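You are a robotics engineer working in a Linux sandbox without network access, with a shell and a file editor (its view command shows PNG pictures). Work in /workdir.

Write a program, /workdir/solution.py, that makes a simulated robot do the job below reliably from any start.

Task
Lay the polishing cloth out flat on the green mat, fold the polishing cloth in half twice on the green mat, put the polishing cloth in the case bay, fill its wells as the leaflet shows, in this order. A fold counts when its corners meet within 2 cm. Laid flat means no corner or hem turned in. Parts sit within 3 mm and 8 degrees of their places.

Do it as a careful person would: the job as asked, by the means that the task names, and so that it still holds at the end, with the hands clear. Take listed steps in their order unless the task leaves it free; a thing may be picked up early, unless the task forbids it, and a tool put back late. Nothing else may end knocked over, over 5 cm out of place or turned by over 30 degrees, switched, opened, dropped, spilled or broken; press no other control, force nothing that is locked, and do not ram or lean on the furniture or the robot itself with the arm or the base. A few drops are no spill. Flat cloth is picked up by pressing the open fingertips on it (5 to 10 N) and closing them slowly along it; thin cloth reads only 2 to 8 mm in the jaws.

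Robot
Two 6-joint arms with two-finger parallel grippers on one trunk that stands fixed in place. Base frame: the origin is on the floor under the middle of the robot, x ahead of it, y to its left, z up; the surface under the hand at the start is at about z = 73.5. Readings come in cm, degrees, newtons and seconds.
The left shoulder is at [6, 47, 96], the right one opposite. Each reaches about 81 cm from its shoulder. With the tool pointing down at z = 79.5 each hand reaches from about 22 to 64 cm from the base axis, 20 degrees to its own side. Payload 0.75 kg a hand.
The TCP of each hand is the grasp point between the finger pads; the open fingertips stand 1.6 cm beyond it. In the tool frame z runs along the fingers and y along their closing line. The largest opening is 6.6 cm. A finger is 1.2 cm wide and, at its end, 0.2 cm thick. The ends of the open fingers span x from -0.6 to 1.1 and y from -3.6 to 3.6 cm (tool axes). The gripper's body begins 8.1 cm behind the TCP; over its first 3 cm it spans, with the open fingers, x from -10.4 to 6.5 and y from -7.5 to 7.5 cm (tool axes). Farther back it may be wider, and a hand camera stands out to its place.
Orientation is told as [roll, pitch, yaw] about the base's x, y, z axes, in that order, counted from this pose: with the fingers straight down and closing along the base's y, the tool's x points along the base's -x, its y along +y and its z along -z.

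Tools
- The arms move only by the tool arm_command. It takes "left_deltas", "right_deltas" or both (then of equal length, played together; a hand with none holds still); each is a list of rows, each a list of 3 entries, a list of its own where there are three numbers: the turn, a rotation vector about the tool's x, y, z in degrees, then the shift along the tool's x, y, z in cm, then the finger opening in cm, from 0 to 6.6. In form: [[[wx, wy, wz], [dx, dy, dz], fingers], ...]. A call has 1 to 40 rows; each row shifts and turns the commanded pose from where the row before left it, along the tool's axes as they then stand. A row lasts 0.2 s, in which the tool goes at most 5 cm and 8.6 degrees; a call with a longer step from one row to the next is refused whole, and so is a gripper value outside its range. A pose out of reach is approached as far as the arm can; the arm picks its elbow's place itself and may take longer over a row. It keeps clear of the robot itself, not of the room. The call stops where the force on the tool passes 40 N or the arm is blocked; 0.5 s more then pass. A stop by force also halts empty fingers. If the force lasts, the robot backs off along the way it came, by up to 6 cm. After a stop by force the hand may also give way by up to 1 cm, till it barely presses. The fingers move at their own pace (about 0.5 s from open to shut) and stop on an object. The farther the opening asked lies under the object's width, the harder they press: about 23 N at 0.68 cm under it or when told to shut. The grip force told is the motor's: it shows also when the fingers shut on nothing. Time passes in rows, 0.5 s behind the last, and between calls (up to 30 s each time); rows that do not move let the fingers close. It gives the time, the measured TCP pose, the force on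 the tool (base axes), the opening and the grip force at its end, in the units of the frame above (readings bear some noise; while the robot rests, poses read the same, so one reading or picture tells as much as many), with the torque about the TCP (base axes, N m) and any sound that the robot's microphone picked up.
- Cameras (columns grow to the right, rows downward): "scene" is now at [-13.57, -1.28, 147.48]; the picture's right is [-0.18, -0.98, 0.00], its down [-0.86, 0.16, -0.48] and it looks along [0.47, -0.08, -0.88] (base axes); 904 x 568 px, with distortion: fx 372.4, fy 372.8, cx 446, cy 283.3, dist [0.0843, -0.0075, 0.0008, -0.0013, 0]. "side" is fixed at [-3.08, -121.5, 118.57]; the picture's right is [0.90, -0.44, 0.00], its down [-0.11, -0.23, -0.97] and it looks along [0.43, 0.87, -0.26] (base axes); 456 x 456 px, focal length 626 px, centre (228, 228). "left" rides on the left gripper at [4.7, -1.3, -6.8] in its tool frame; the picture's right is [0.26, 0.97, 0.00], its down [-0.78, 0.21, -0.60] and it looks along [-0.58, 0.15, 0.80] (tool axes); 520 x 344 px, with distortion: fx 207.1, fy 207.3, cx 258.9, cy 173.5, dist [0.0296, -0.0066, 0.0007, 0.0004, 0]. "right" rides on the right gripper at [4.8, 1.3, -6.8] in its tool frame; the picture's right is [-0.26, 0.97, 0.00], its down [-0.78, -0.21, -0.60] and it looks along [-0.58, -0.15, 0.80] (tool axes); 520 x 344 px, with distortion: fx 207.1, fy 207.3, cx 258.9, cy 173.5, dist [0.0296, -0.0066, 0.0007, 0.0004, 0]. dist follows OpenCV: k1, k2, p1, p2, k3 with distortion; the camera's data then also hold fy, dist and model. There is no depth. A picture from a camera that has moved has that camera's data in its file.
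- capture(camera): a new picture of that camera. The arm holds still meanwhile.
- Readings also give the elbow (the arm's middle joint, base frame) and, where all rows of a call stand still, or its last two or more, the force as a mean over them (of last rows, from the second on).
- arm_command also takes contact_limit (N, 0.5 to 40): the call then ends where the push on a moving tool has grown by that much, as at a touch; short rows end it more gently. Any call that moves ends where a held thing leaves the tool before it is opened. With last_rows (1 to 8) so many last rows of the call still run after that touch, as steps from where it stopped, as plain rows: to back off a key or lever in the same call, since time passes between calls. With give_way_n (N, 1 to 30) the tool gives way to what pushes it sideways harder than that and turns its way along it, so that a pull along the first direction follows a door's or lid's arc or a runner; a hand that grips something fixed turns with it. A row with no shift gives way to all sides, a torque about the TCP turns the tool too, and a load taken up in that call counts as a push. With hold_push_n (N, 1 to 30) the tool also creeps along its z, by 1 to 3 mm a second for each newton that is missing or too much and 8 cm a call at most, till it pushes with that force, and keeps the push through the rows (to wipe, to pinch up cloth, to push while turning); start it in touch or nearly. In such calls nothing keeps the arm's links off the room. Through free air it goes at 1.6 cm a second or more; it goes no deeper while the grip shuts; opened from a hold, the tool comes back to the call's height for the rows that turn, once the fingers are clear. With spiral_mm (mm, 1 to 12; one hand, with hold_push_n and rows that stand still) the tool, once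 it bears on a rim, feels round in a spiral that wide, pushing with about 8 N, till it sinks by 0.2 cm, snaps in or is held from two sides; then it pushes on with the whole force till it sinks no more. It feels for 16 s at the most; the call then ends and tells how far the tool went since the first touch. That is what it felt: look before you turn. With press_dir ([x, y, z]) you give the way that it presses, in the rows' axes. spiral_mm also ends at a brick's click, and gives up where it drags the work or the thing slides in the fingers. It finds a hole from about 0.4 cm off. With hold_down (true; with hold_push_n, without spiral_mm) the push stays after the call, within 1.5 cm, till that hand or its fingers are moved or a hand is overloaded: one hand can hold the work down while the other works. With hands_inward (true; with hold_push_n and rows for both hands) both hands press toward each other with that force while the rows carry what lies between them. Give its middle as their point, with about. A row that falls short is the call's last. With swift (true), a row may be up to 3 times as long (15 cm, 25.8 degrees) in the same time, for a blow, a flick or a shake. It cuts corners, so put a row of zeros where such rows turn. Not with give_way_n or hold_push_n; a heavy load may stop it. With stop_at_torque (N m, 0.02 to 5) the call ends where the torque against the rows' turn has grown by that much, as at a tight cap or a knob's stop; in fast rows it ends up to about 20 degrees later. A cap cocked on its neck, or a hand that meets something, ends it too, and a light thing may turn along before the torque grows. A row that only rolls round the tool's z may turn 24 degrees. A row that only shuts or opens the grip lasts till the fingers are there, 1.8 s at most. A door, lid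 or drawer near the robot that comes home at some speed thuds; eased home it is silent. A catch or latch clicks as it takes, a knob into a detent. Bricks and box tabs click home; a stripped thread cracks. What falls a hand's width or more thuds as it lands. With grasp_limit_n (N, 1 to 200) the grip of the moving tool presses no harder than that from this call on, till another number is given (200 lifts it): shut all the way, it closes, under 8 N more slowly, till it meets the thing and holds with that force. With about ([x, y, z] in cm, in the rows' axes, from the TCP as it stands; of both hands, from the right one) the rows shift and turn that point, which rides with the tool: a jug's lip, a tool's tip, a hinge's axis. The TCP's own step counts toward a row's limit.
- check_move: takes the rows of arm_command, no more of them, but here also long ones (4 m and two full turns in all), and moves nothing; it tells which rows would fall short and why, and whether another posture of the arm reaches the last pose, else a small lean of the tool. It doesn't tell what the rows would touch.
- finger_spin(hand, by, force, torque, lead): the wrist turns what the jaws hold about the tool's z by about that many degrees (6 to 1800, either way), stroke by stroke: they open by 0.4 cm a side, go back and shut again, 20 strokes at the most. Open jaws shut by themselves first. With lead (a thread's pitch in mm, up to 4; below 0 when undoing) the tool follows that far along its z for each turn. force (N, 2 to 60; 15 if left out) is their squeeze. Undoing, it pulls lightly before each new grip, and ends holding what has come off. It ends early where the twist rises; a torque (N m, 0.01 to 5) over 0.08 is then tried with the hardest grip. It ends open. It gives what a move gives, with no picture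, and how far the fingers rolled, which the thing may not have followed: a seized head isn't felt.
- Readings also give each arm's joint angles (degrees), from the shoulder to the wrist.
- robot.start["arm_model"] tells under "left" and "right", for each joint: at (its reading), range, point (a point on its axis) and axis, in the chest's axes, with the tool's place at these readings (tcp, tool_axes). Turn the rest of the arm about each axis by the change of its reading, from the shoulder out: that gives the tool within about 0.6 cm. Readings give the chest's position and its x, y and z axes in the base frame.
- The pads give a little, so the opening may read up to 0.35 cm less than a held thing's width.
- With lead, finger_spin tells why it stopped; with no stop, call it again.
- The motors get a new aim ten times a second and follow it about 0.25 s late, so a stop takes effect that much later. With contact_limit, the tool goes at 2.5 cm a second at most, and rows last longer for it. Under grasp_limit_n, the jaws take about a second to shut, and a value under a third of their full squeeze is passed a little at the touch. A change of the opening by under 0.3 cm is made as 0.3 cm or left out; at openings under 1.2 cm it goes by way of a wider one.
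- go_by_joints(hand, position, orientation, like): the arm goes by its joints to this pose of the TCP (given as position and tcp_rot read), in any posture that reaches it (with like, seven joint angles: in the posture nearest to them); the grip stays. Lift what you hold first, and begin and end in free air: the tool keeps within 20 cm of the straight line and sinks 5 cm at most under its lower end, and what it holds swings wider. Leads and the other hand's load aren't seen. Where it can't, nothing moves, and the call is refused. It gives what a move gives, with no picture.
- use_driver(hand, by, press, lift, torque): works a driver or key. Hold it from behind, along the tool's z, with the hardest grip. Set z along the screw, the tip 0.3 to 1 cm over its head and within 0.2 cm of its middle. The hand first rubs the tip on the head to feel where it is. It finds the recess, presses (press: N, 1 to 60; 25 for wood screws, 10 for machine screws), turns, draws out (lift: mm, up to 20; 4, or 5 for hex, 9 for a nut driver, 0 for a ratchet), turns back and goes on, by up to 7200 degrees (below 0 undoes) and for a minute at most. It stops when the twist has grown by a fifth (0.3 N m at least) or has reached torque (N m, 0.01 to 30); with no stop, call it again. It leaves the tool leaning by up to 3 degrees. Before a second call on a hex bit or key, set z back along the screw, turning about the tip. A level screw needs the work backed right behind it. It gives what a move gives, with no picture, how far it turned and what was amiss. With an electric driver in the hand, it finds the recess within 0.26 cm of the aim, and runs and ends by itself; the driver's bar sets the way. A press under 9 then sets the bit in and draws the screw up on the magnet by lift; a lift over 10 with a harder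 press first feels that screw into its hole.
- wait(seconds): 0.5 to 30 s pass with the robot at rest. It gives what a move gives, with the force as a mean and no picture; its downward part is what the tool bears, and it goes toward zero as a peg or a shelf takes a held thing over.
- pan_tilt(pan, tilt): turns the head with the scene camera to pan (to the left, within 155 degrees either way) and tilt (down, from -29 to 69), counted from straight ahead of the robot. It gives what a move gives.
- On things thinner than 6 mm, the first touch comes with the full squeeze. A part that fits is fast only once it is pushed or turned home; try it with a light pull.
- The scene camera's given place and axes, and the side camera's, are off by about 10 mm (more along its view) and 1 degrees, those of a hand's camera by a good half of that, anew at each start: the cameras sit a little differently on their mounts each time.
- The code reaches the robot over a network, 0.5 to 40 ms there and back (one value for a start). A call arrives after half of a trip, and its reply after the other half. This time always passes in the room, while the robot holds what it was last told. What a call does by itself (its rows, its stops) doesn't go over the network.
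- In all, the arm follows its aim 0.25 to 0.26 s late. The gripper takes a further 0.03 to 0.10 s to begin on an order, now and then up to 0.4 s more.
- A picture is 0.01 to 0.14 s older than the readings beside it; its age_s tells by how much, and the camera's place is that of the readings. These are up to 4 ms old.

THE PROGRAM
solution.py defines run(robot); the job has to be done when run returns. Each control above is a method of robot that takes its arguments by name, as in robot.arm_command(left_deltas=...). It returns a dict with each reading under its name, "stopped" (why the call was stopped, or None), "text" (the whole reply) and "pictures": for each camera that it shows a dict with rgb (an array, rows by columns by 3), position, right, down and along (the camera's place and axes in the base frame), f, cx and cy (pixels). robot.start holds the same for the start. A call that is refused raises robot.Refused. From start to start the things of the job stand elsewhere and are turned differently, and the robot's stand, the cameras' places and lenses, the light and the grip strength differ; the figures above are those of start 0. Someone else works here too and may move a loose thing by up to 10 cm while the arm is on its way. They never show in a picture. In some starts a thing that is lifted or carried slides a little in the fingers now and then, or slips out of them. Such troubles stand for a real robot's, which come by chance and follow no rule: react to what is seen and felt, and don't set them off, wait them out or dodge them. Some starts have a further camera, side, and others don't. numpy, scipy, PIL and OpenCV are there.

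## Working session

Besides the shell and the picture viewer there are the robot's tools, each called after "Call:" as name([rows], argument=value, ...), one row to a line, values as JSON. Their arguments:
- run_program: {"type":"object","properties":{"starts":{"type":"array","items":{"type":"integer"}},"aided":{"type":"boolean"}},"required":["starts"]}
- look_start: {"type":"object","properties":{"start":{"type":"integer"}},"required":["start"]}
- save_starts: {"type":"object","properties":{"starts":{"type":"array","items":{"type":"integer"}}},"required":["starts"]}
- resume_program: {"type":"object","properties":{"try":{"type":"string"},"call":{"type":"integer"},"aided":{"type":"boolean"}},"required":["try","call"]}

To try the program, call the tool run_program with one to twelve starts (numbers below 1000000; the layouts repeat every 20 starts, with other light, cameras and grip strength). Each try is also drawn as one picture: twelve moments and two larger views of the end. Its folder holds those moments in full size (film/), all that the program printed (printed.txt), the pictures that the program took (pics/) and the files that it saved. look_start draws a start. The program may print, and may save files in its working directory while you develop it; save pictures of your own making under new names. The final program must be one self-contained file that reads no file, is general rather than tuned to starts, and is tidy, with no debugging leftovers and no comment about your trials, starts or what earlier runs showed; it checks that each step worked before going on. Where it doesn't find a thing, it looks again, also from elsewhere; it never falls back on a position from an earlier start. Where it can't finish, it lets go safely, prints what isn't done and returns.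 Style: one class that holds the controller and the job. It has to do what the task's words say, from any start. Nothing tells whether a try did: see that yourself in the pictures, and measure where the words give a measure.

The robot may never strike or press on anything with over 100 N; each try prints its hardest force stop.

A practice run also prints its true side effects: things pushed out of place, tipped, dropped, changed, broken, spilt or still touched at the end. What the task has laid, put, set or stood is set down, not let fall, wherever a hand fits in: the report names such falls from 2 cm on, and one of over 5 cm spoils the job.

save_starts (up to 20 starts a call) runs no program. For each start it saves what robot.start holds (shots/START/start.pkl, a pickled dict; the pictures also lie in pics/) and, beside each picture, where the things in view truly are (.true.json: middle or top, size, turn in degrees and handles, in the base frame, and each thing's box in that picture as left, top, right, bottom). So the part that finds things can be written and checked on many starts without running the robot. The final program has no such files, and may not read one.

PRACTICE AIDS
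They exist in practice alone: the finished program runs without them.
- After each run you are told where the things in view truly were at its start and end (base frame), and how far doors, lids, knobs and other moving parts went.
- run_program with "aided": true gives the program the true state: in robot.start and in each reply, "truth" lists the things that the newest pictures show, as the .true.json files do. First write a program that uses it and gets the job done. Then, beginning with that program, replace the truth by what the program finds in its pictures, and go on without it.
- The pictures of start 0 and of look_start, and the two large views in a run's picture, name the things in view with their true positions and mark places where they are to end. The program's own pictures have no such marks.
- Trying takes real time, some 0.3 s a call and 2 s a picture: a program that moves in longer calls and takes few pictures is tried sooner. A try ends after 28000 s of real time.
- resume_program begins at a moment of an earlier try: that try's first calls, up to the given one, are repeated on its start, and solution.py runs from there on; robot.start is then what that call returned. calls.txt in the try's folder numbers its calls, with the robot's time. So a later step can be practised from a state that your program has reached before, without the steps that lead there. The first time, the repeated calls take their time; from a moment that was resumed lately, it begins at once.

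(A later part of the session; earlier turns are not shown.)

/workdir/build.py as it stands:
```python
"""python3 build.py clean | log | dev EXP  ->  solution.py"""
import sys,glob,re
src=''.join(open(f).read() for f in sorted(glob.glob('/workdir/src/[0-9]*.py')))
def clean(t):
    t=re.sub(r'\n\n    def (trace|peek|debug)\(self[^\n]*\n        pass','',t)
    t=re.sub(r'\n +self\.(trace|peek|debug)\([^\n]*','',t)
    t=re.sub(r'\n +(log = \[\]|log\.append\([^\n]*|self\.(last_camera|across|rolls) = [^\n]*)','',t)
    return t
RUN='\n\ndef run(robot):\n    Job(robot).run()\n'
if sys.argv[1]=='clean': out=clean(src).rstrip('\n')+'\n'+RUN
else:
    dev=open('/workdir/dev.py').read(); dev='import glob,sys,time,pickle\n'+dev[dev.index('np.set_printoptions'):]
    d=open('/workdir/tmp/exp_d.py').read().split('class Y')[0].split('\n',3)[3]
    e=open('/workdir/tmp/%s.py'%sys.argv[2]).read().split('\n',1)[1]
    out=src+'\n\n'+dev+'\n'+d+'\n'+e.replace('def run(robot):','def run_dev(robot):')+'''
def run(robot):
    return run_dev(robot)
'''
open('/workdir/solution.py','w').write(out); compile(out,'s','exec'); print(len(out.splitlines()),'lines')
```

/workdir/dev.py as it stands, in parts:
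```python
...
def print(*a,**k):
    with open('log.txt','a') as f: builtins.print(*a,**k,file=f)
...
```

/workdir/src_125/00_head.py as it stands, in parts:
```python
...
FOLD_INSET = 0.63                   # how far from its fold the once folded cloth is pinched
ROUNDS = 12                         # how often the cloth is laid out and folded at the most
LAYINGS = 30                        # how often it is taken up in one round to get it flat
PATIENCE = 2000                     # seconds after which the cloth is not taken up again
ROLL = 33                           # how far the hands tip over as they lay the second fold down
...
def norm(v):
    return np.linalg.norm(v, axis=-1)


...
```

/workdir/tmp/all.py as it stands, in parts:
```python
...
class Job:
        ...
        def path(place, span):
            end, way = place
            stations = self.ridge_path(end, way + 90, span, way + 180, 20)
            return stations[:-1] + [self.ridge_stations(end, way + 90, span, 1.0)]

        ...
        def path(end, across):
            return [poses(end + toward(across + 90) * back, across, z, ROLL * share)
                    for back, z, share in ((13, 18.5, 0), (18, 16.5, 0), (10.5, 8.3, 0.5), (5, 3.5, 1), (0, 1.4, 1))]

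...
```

View /workdir/tmp/m916.png

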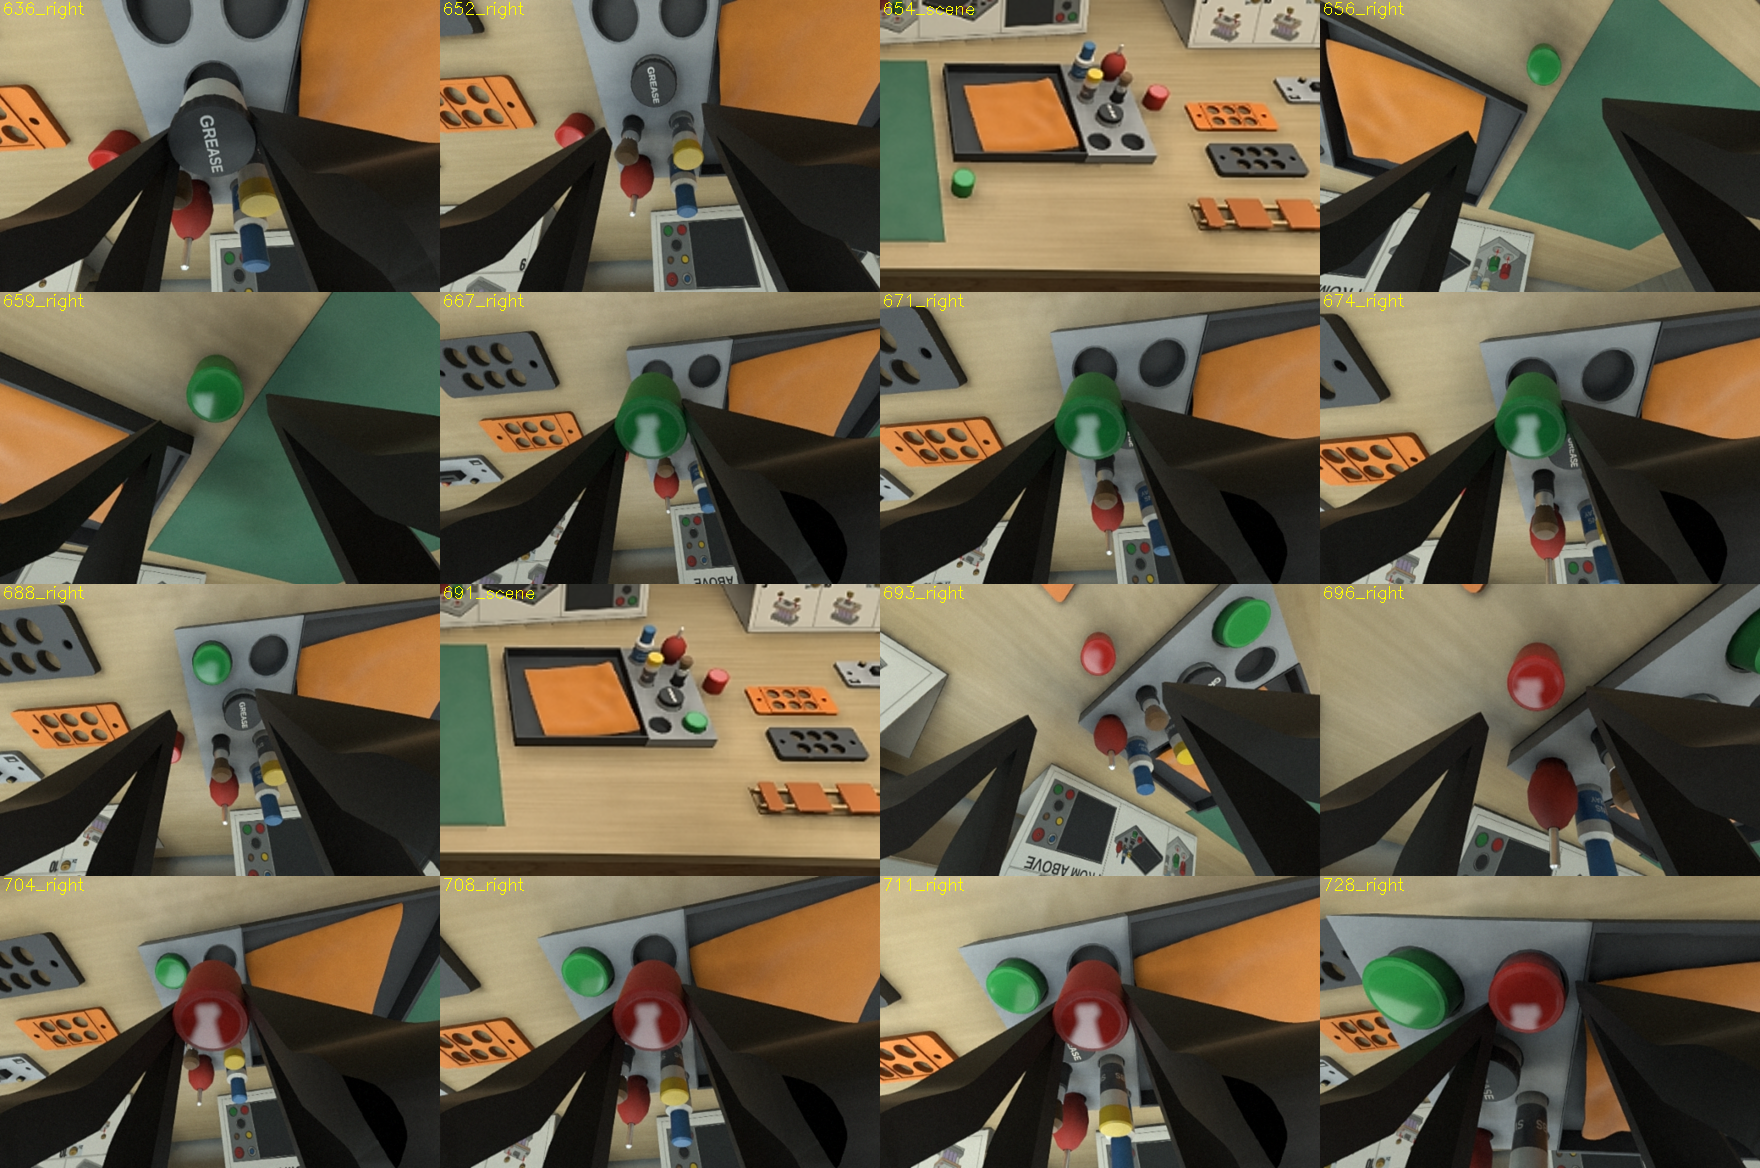

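View /workdir/tmp/m125_912.png

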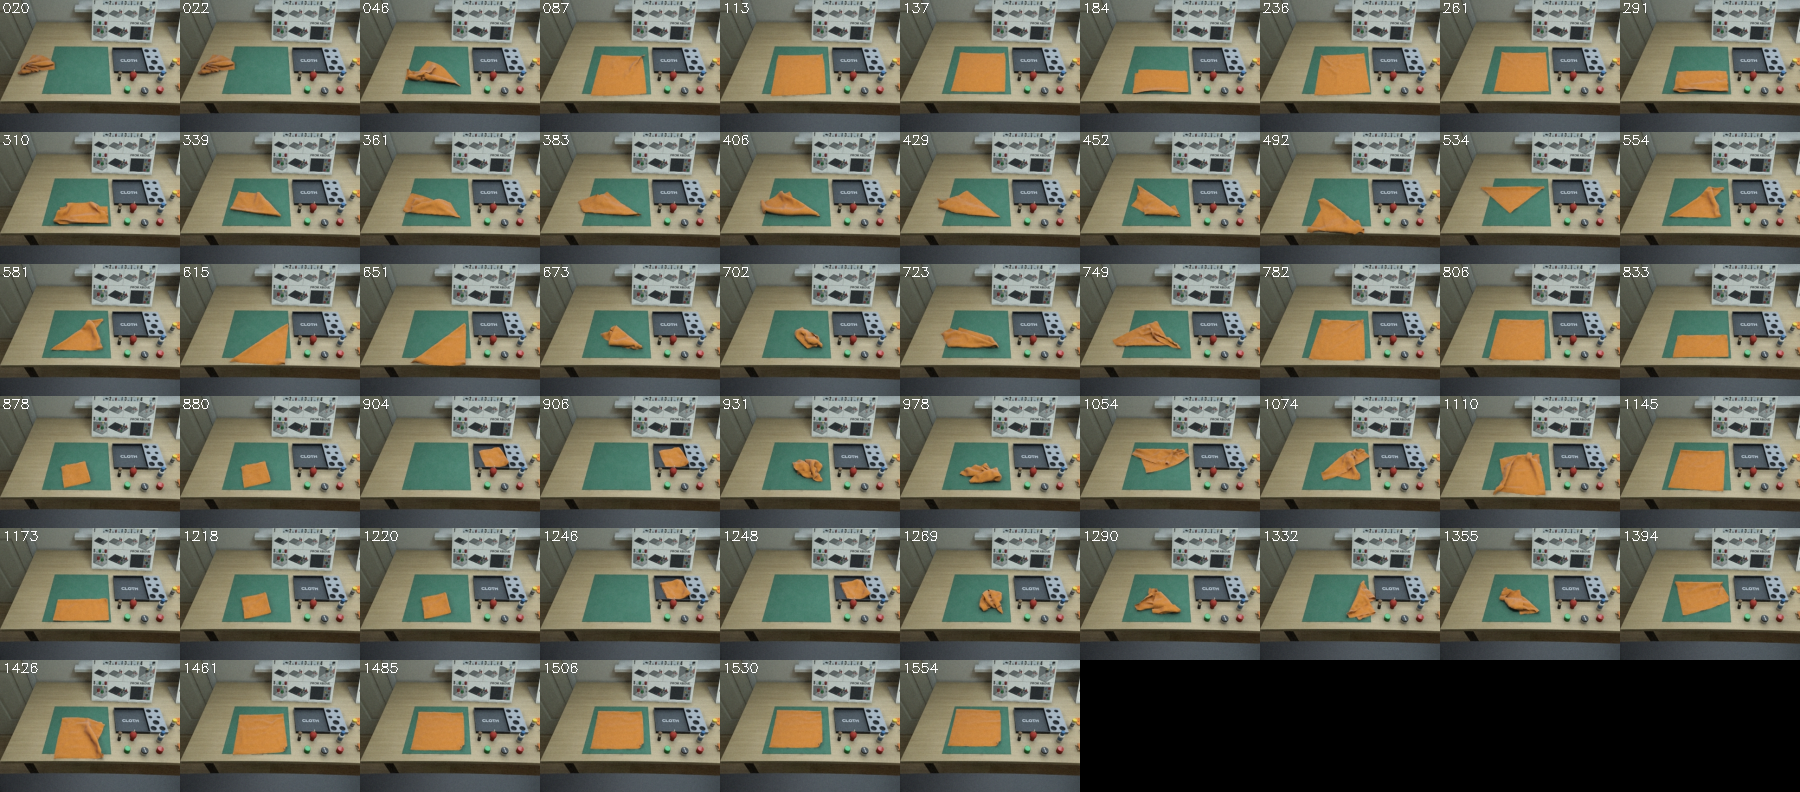

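View /workdir/tmp/m125_918.png

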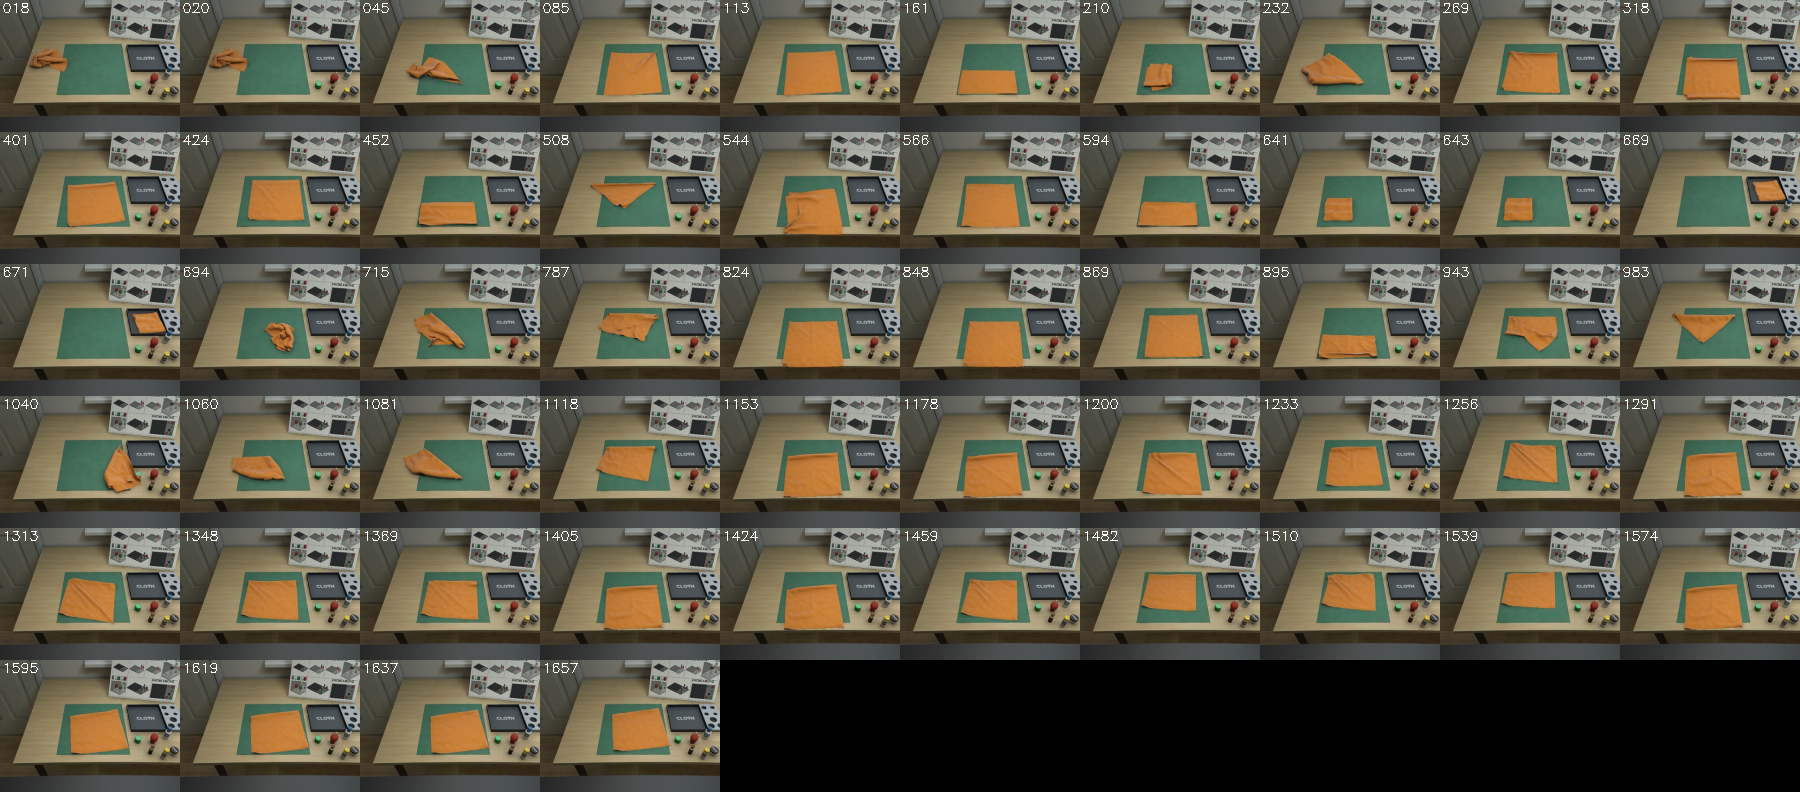

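View /workdir/tmp/m125_920.png

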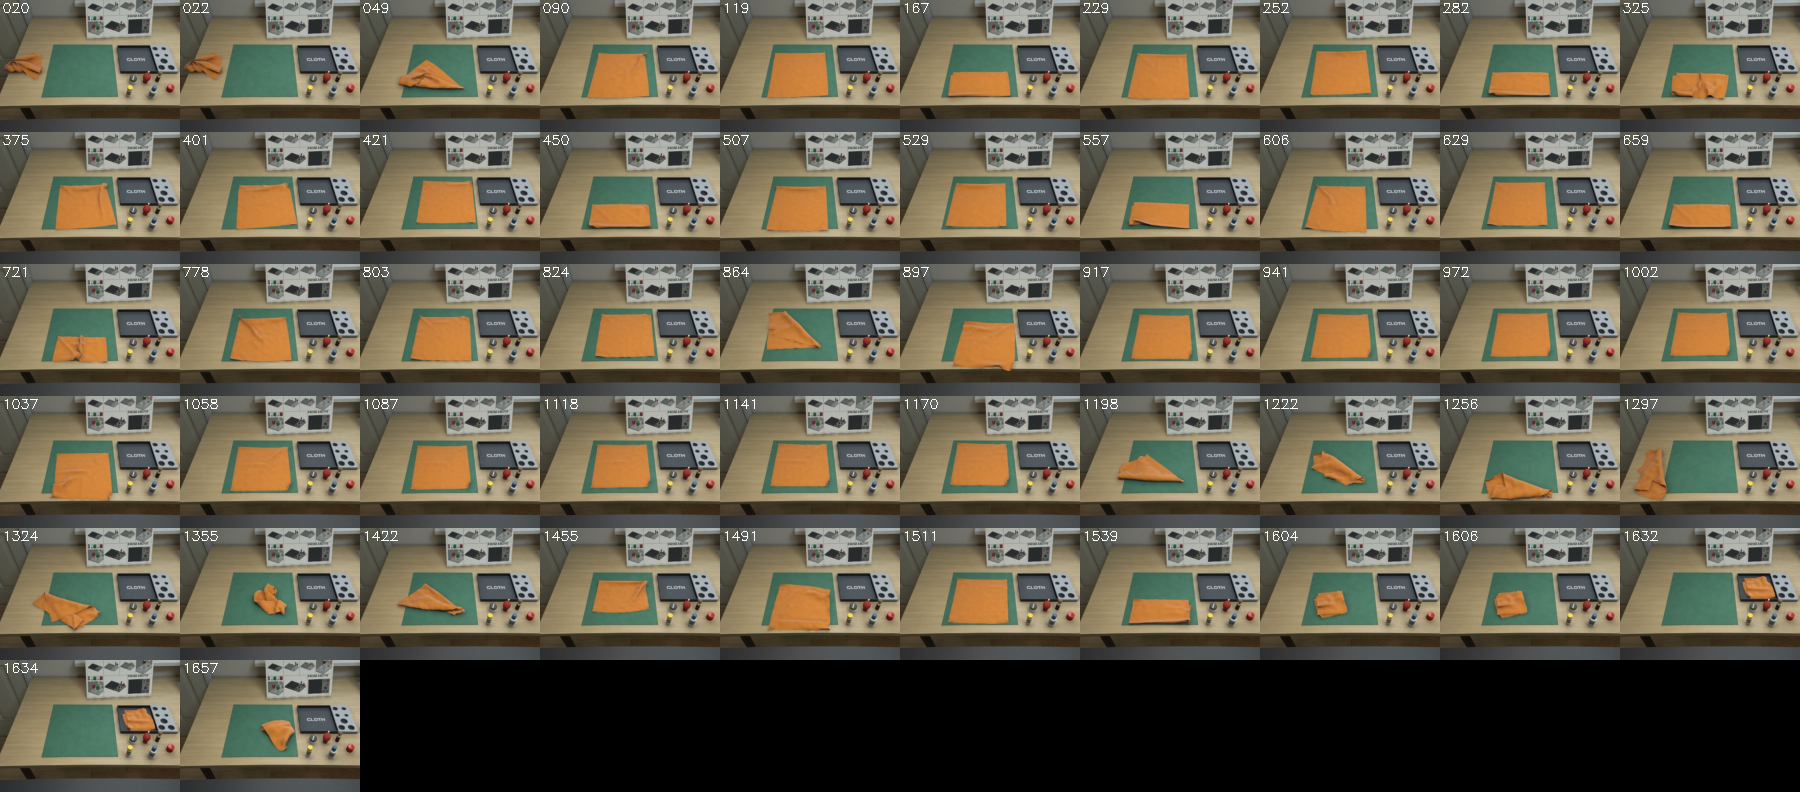

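```bash
cd /workdir && python3 - <<'EOF'
import glob,cv2,numpy as np,os
tiles=[]
for st,n in ((912,906),(912,1248),(918,671),(920,1634)):
    fs=sorted(glob.glob('runs/125_start%d/pics/*.png'%st), key=lambda f:int(os.path.basename(f).split('_')[0]))
    i=[k for k,f in enumerate(fs) if int(os.path.basename(f).split('_')[0])==n][0]
    for f in fs[i-2:i-1]+fs[i:i+3]:
        im=cv2.imread(f); h,w=im.shape[:2]
        if 'scene' in f: im=im[int(h*0.38):int(h*0.62),int(w*0.48):int(w*0.72)]
        t=cv2.resize(im,(440,292),interpolation=cv2.INTER_CUBIC)
        cv2.putText(t,'%d %s'%(st,os.path.basename(f)[:-4]),(2,14),0,0.55,(0,255,255),1); tiles.append(t)
while len(tiles)%4: tiles.append(tiles[0]*0)
cv2.imwrite('tmp/mbay.png',np.vstack([np.hstack(tiles[i:i+4]) for i in range(0,len(tiles),4)]))
EOF
```

```text
(no output)
```

View /workdir/tmp/mbay.png

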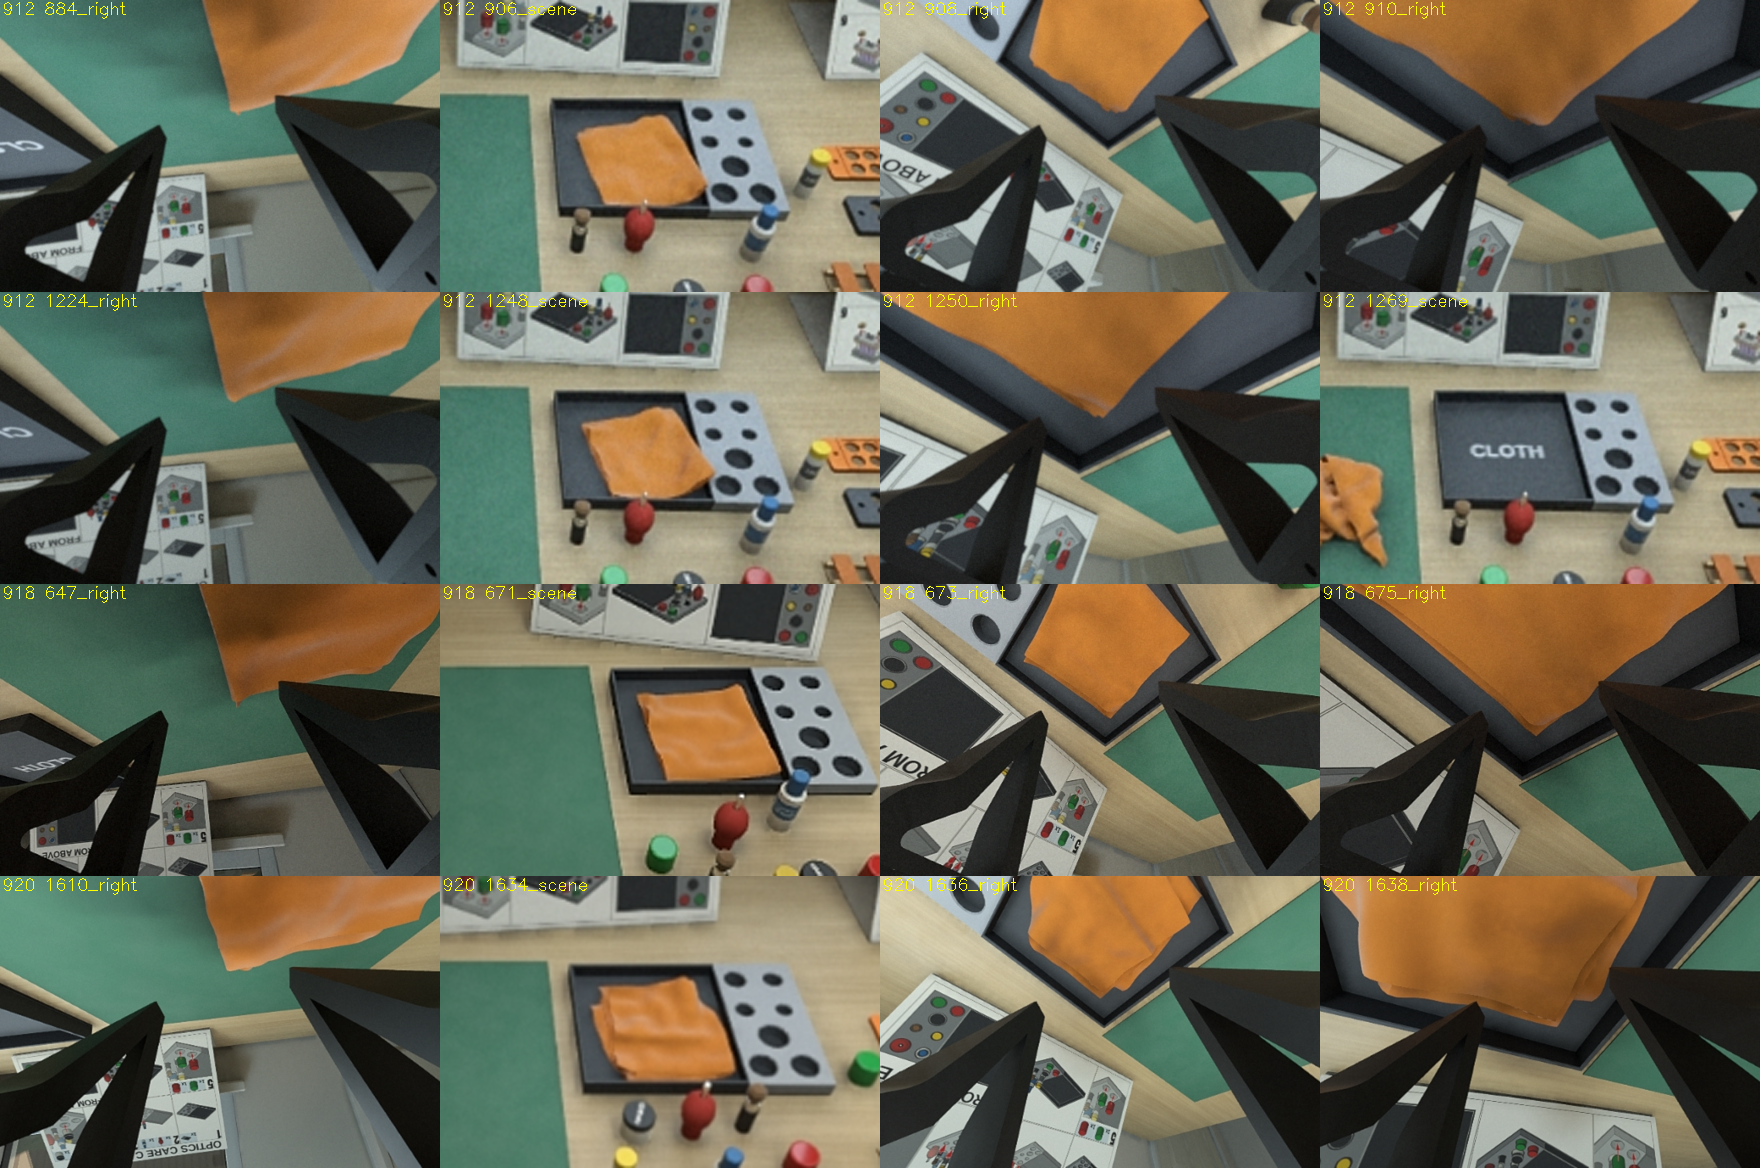

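```bash
cd /workdir && python3 - <<'EOF'
import numpy as np,glob,os,cv2
C={913:[[62.3,-13.6,74.5],[61.9,-14.2,74.3],[62.6,-14.0,74.0],[62.1,-13.6,74.7]],
914:[[56.3,-7.6,74.0],[56.1,-7.2,74.0],[56.0,-7.2,74.2],[55.6,-7.0,75.2]],
915:[[62.4,-12.9,74.4],[61.9,-13.6,74.2],[61.9,-13.2,74.0],[62.0,-12.9,74.5]],
916:[[64.9,-19.9,74.6],[64.8,-20.6,74.4],[65.3,-21.1,74.0],[64.8,-19.9,74.7]],
917:[[56.8,-18.0,74.4],[56.4,-18.6,74.2],[56.5,-18.4,74.0],[56.9,-18.3,74.5]],
919:[[62.7,-24.0,74.3],[62.5,-24.7,74.2],[62.8,-24.5,74.0],[62.2,-24.1,74.5]],
921:[[60.1,-7.4,74.6],[59.6,-7.8,74.4],[59.9,-7.7,74.0],[59.6,-7.3,74.7]],
922:[[57.6,-13.7,74.2],[57.3,-14.5,74.1],[58.2,-15.6,74.0],[57.0,-13.7,74.5]],
923:[[57.8,-18.2,74.3],[57.7,-18.8,74.1],[57.9,-18.9,74.0],[57.5,-18.7,74.5]]}
P={913:((56.4,-20),[(63.5,-37.3),(63.6,-32.3),(58.2,-37.2),(58.2,-32.3),(53.7,-34.8),(49.1,-37.2),(49.1,-32.3)]),
914:((51.5,-15),[(58.8,-32.2),(58.7,-27.1),(53.3,-32.2),(53.4,-27.2),(48.9,-29.6),(44.4,-32.1),(44.3,-27.2)]),
915:((56.5,-20),[(63.6,-37.2),(63.7,-32.2),(58.4,-37.2),(58.3,-32.2),(53.9,-34.7),(49.3,-37.1),(49.4,-32.2)]),
917:((51.5,-25),[(58.7,-42.3),(58.8,-37.2),(53.4,-42.1),(53.4,-37.2),(49.0,-39.7),(44.4,-42.3),(44.4,-37.3)]),
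919:((56.5,-30.2),[(63.8,-47.3),(63.7,-42.4),(58.3,-47.4),(58.3,-42.4),(53.9,-45.0),(49.2,-47.3),(49.3,-42.4)]),
921:((56.5,-15.2),[(63.5,-32.4),(63.6,-27.5),(58.2,-32.4),(58.2,-27.5),(53.7,-29.9),(49.1,-32.4),(49.3,-27.4)]),
923:((51.3,-25),[(58.4,-42.3),(58.5,-37.3),(53.0,-42.2),(53.0,-37.2),(48.6,-39.7),(43.9,-42.1),(43.9,-37.2)])}
W=np.array([(7.2,-17.2),(7.2,-12.2),(1.82,-17.2),(1.82,-12.2),(-2.58,-14.7),(-7.2,-17.2),(-7.2,-12.2)])
for s,c in C.items():
    c=np.array(c); d=np.linalg.norm(c[:,None]-c,axis=-1).max()
    print(s,'corner gap %.2f'%d, 'worst part off %.2f'%np.linalg.norm(np.array(P[s][1])-P[s][0]-W,axis=1).max() if s in P else '')
EOF
sed -i 's/^PATIENCE = 2000 /PATIENCE = 6000 /; s/^ROUNDS = 12 /ROUNDS = 24 /' src/00_head.py && python3 build.py clean && diff tmp/final_125.py solution.py; python3 -c "import solution; print(solution.PATIENCE, solution.ROUNDS, callable(solution.run))"; grep -n "open(\|truth\|pickle\|imwrite" solution.py
```

```text
913 corner gap 0.95 worst part off 0.16
914 corner gap 1.51 worst part off 0.14
915 corner gap 0.88 worst part off 0.10
916 corner gap 1.48 
917 corner gap 0.75 worst part off 0.14
919 corner gap 0.88 worst part off 0.14
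921 corner gap 0.86 worst part off 0.22
922 corner gap 2.30 
923 corner gap 0.77 worst part off 0.22
2271 lines
38c38
< ROUNDS = 12                         # how often the cloth is laid out and folded at the most
---
> ROUNDS = 24                         # how often the cloth is laid out and folded at the most
40c40
< PATIENCE = 2000                     # seconds after which the cloth is not taken up again
---
> PATIENCE = 6000                     # seconds after which the cloth is not taken up again
6000 24 True
```

View /workdir/runs/125_start922/film.png

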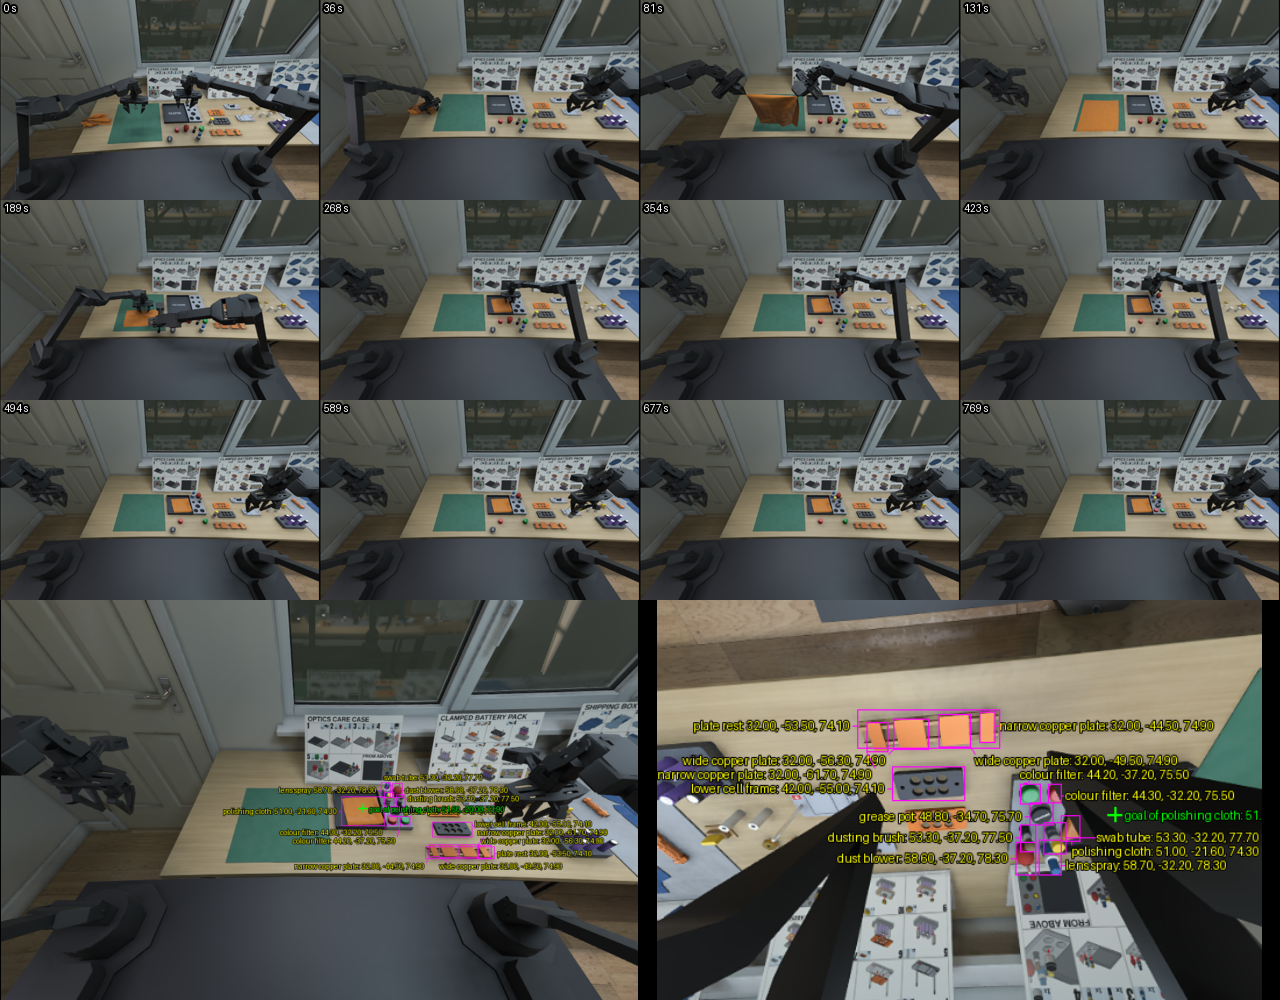

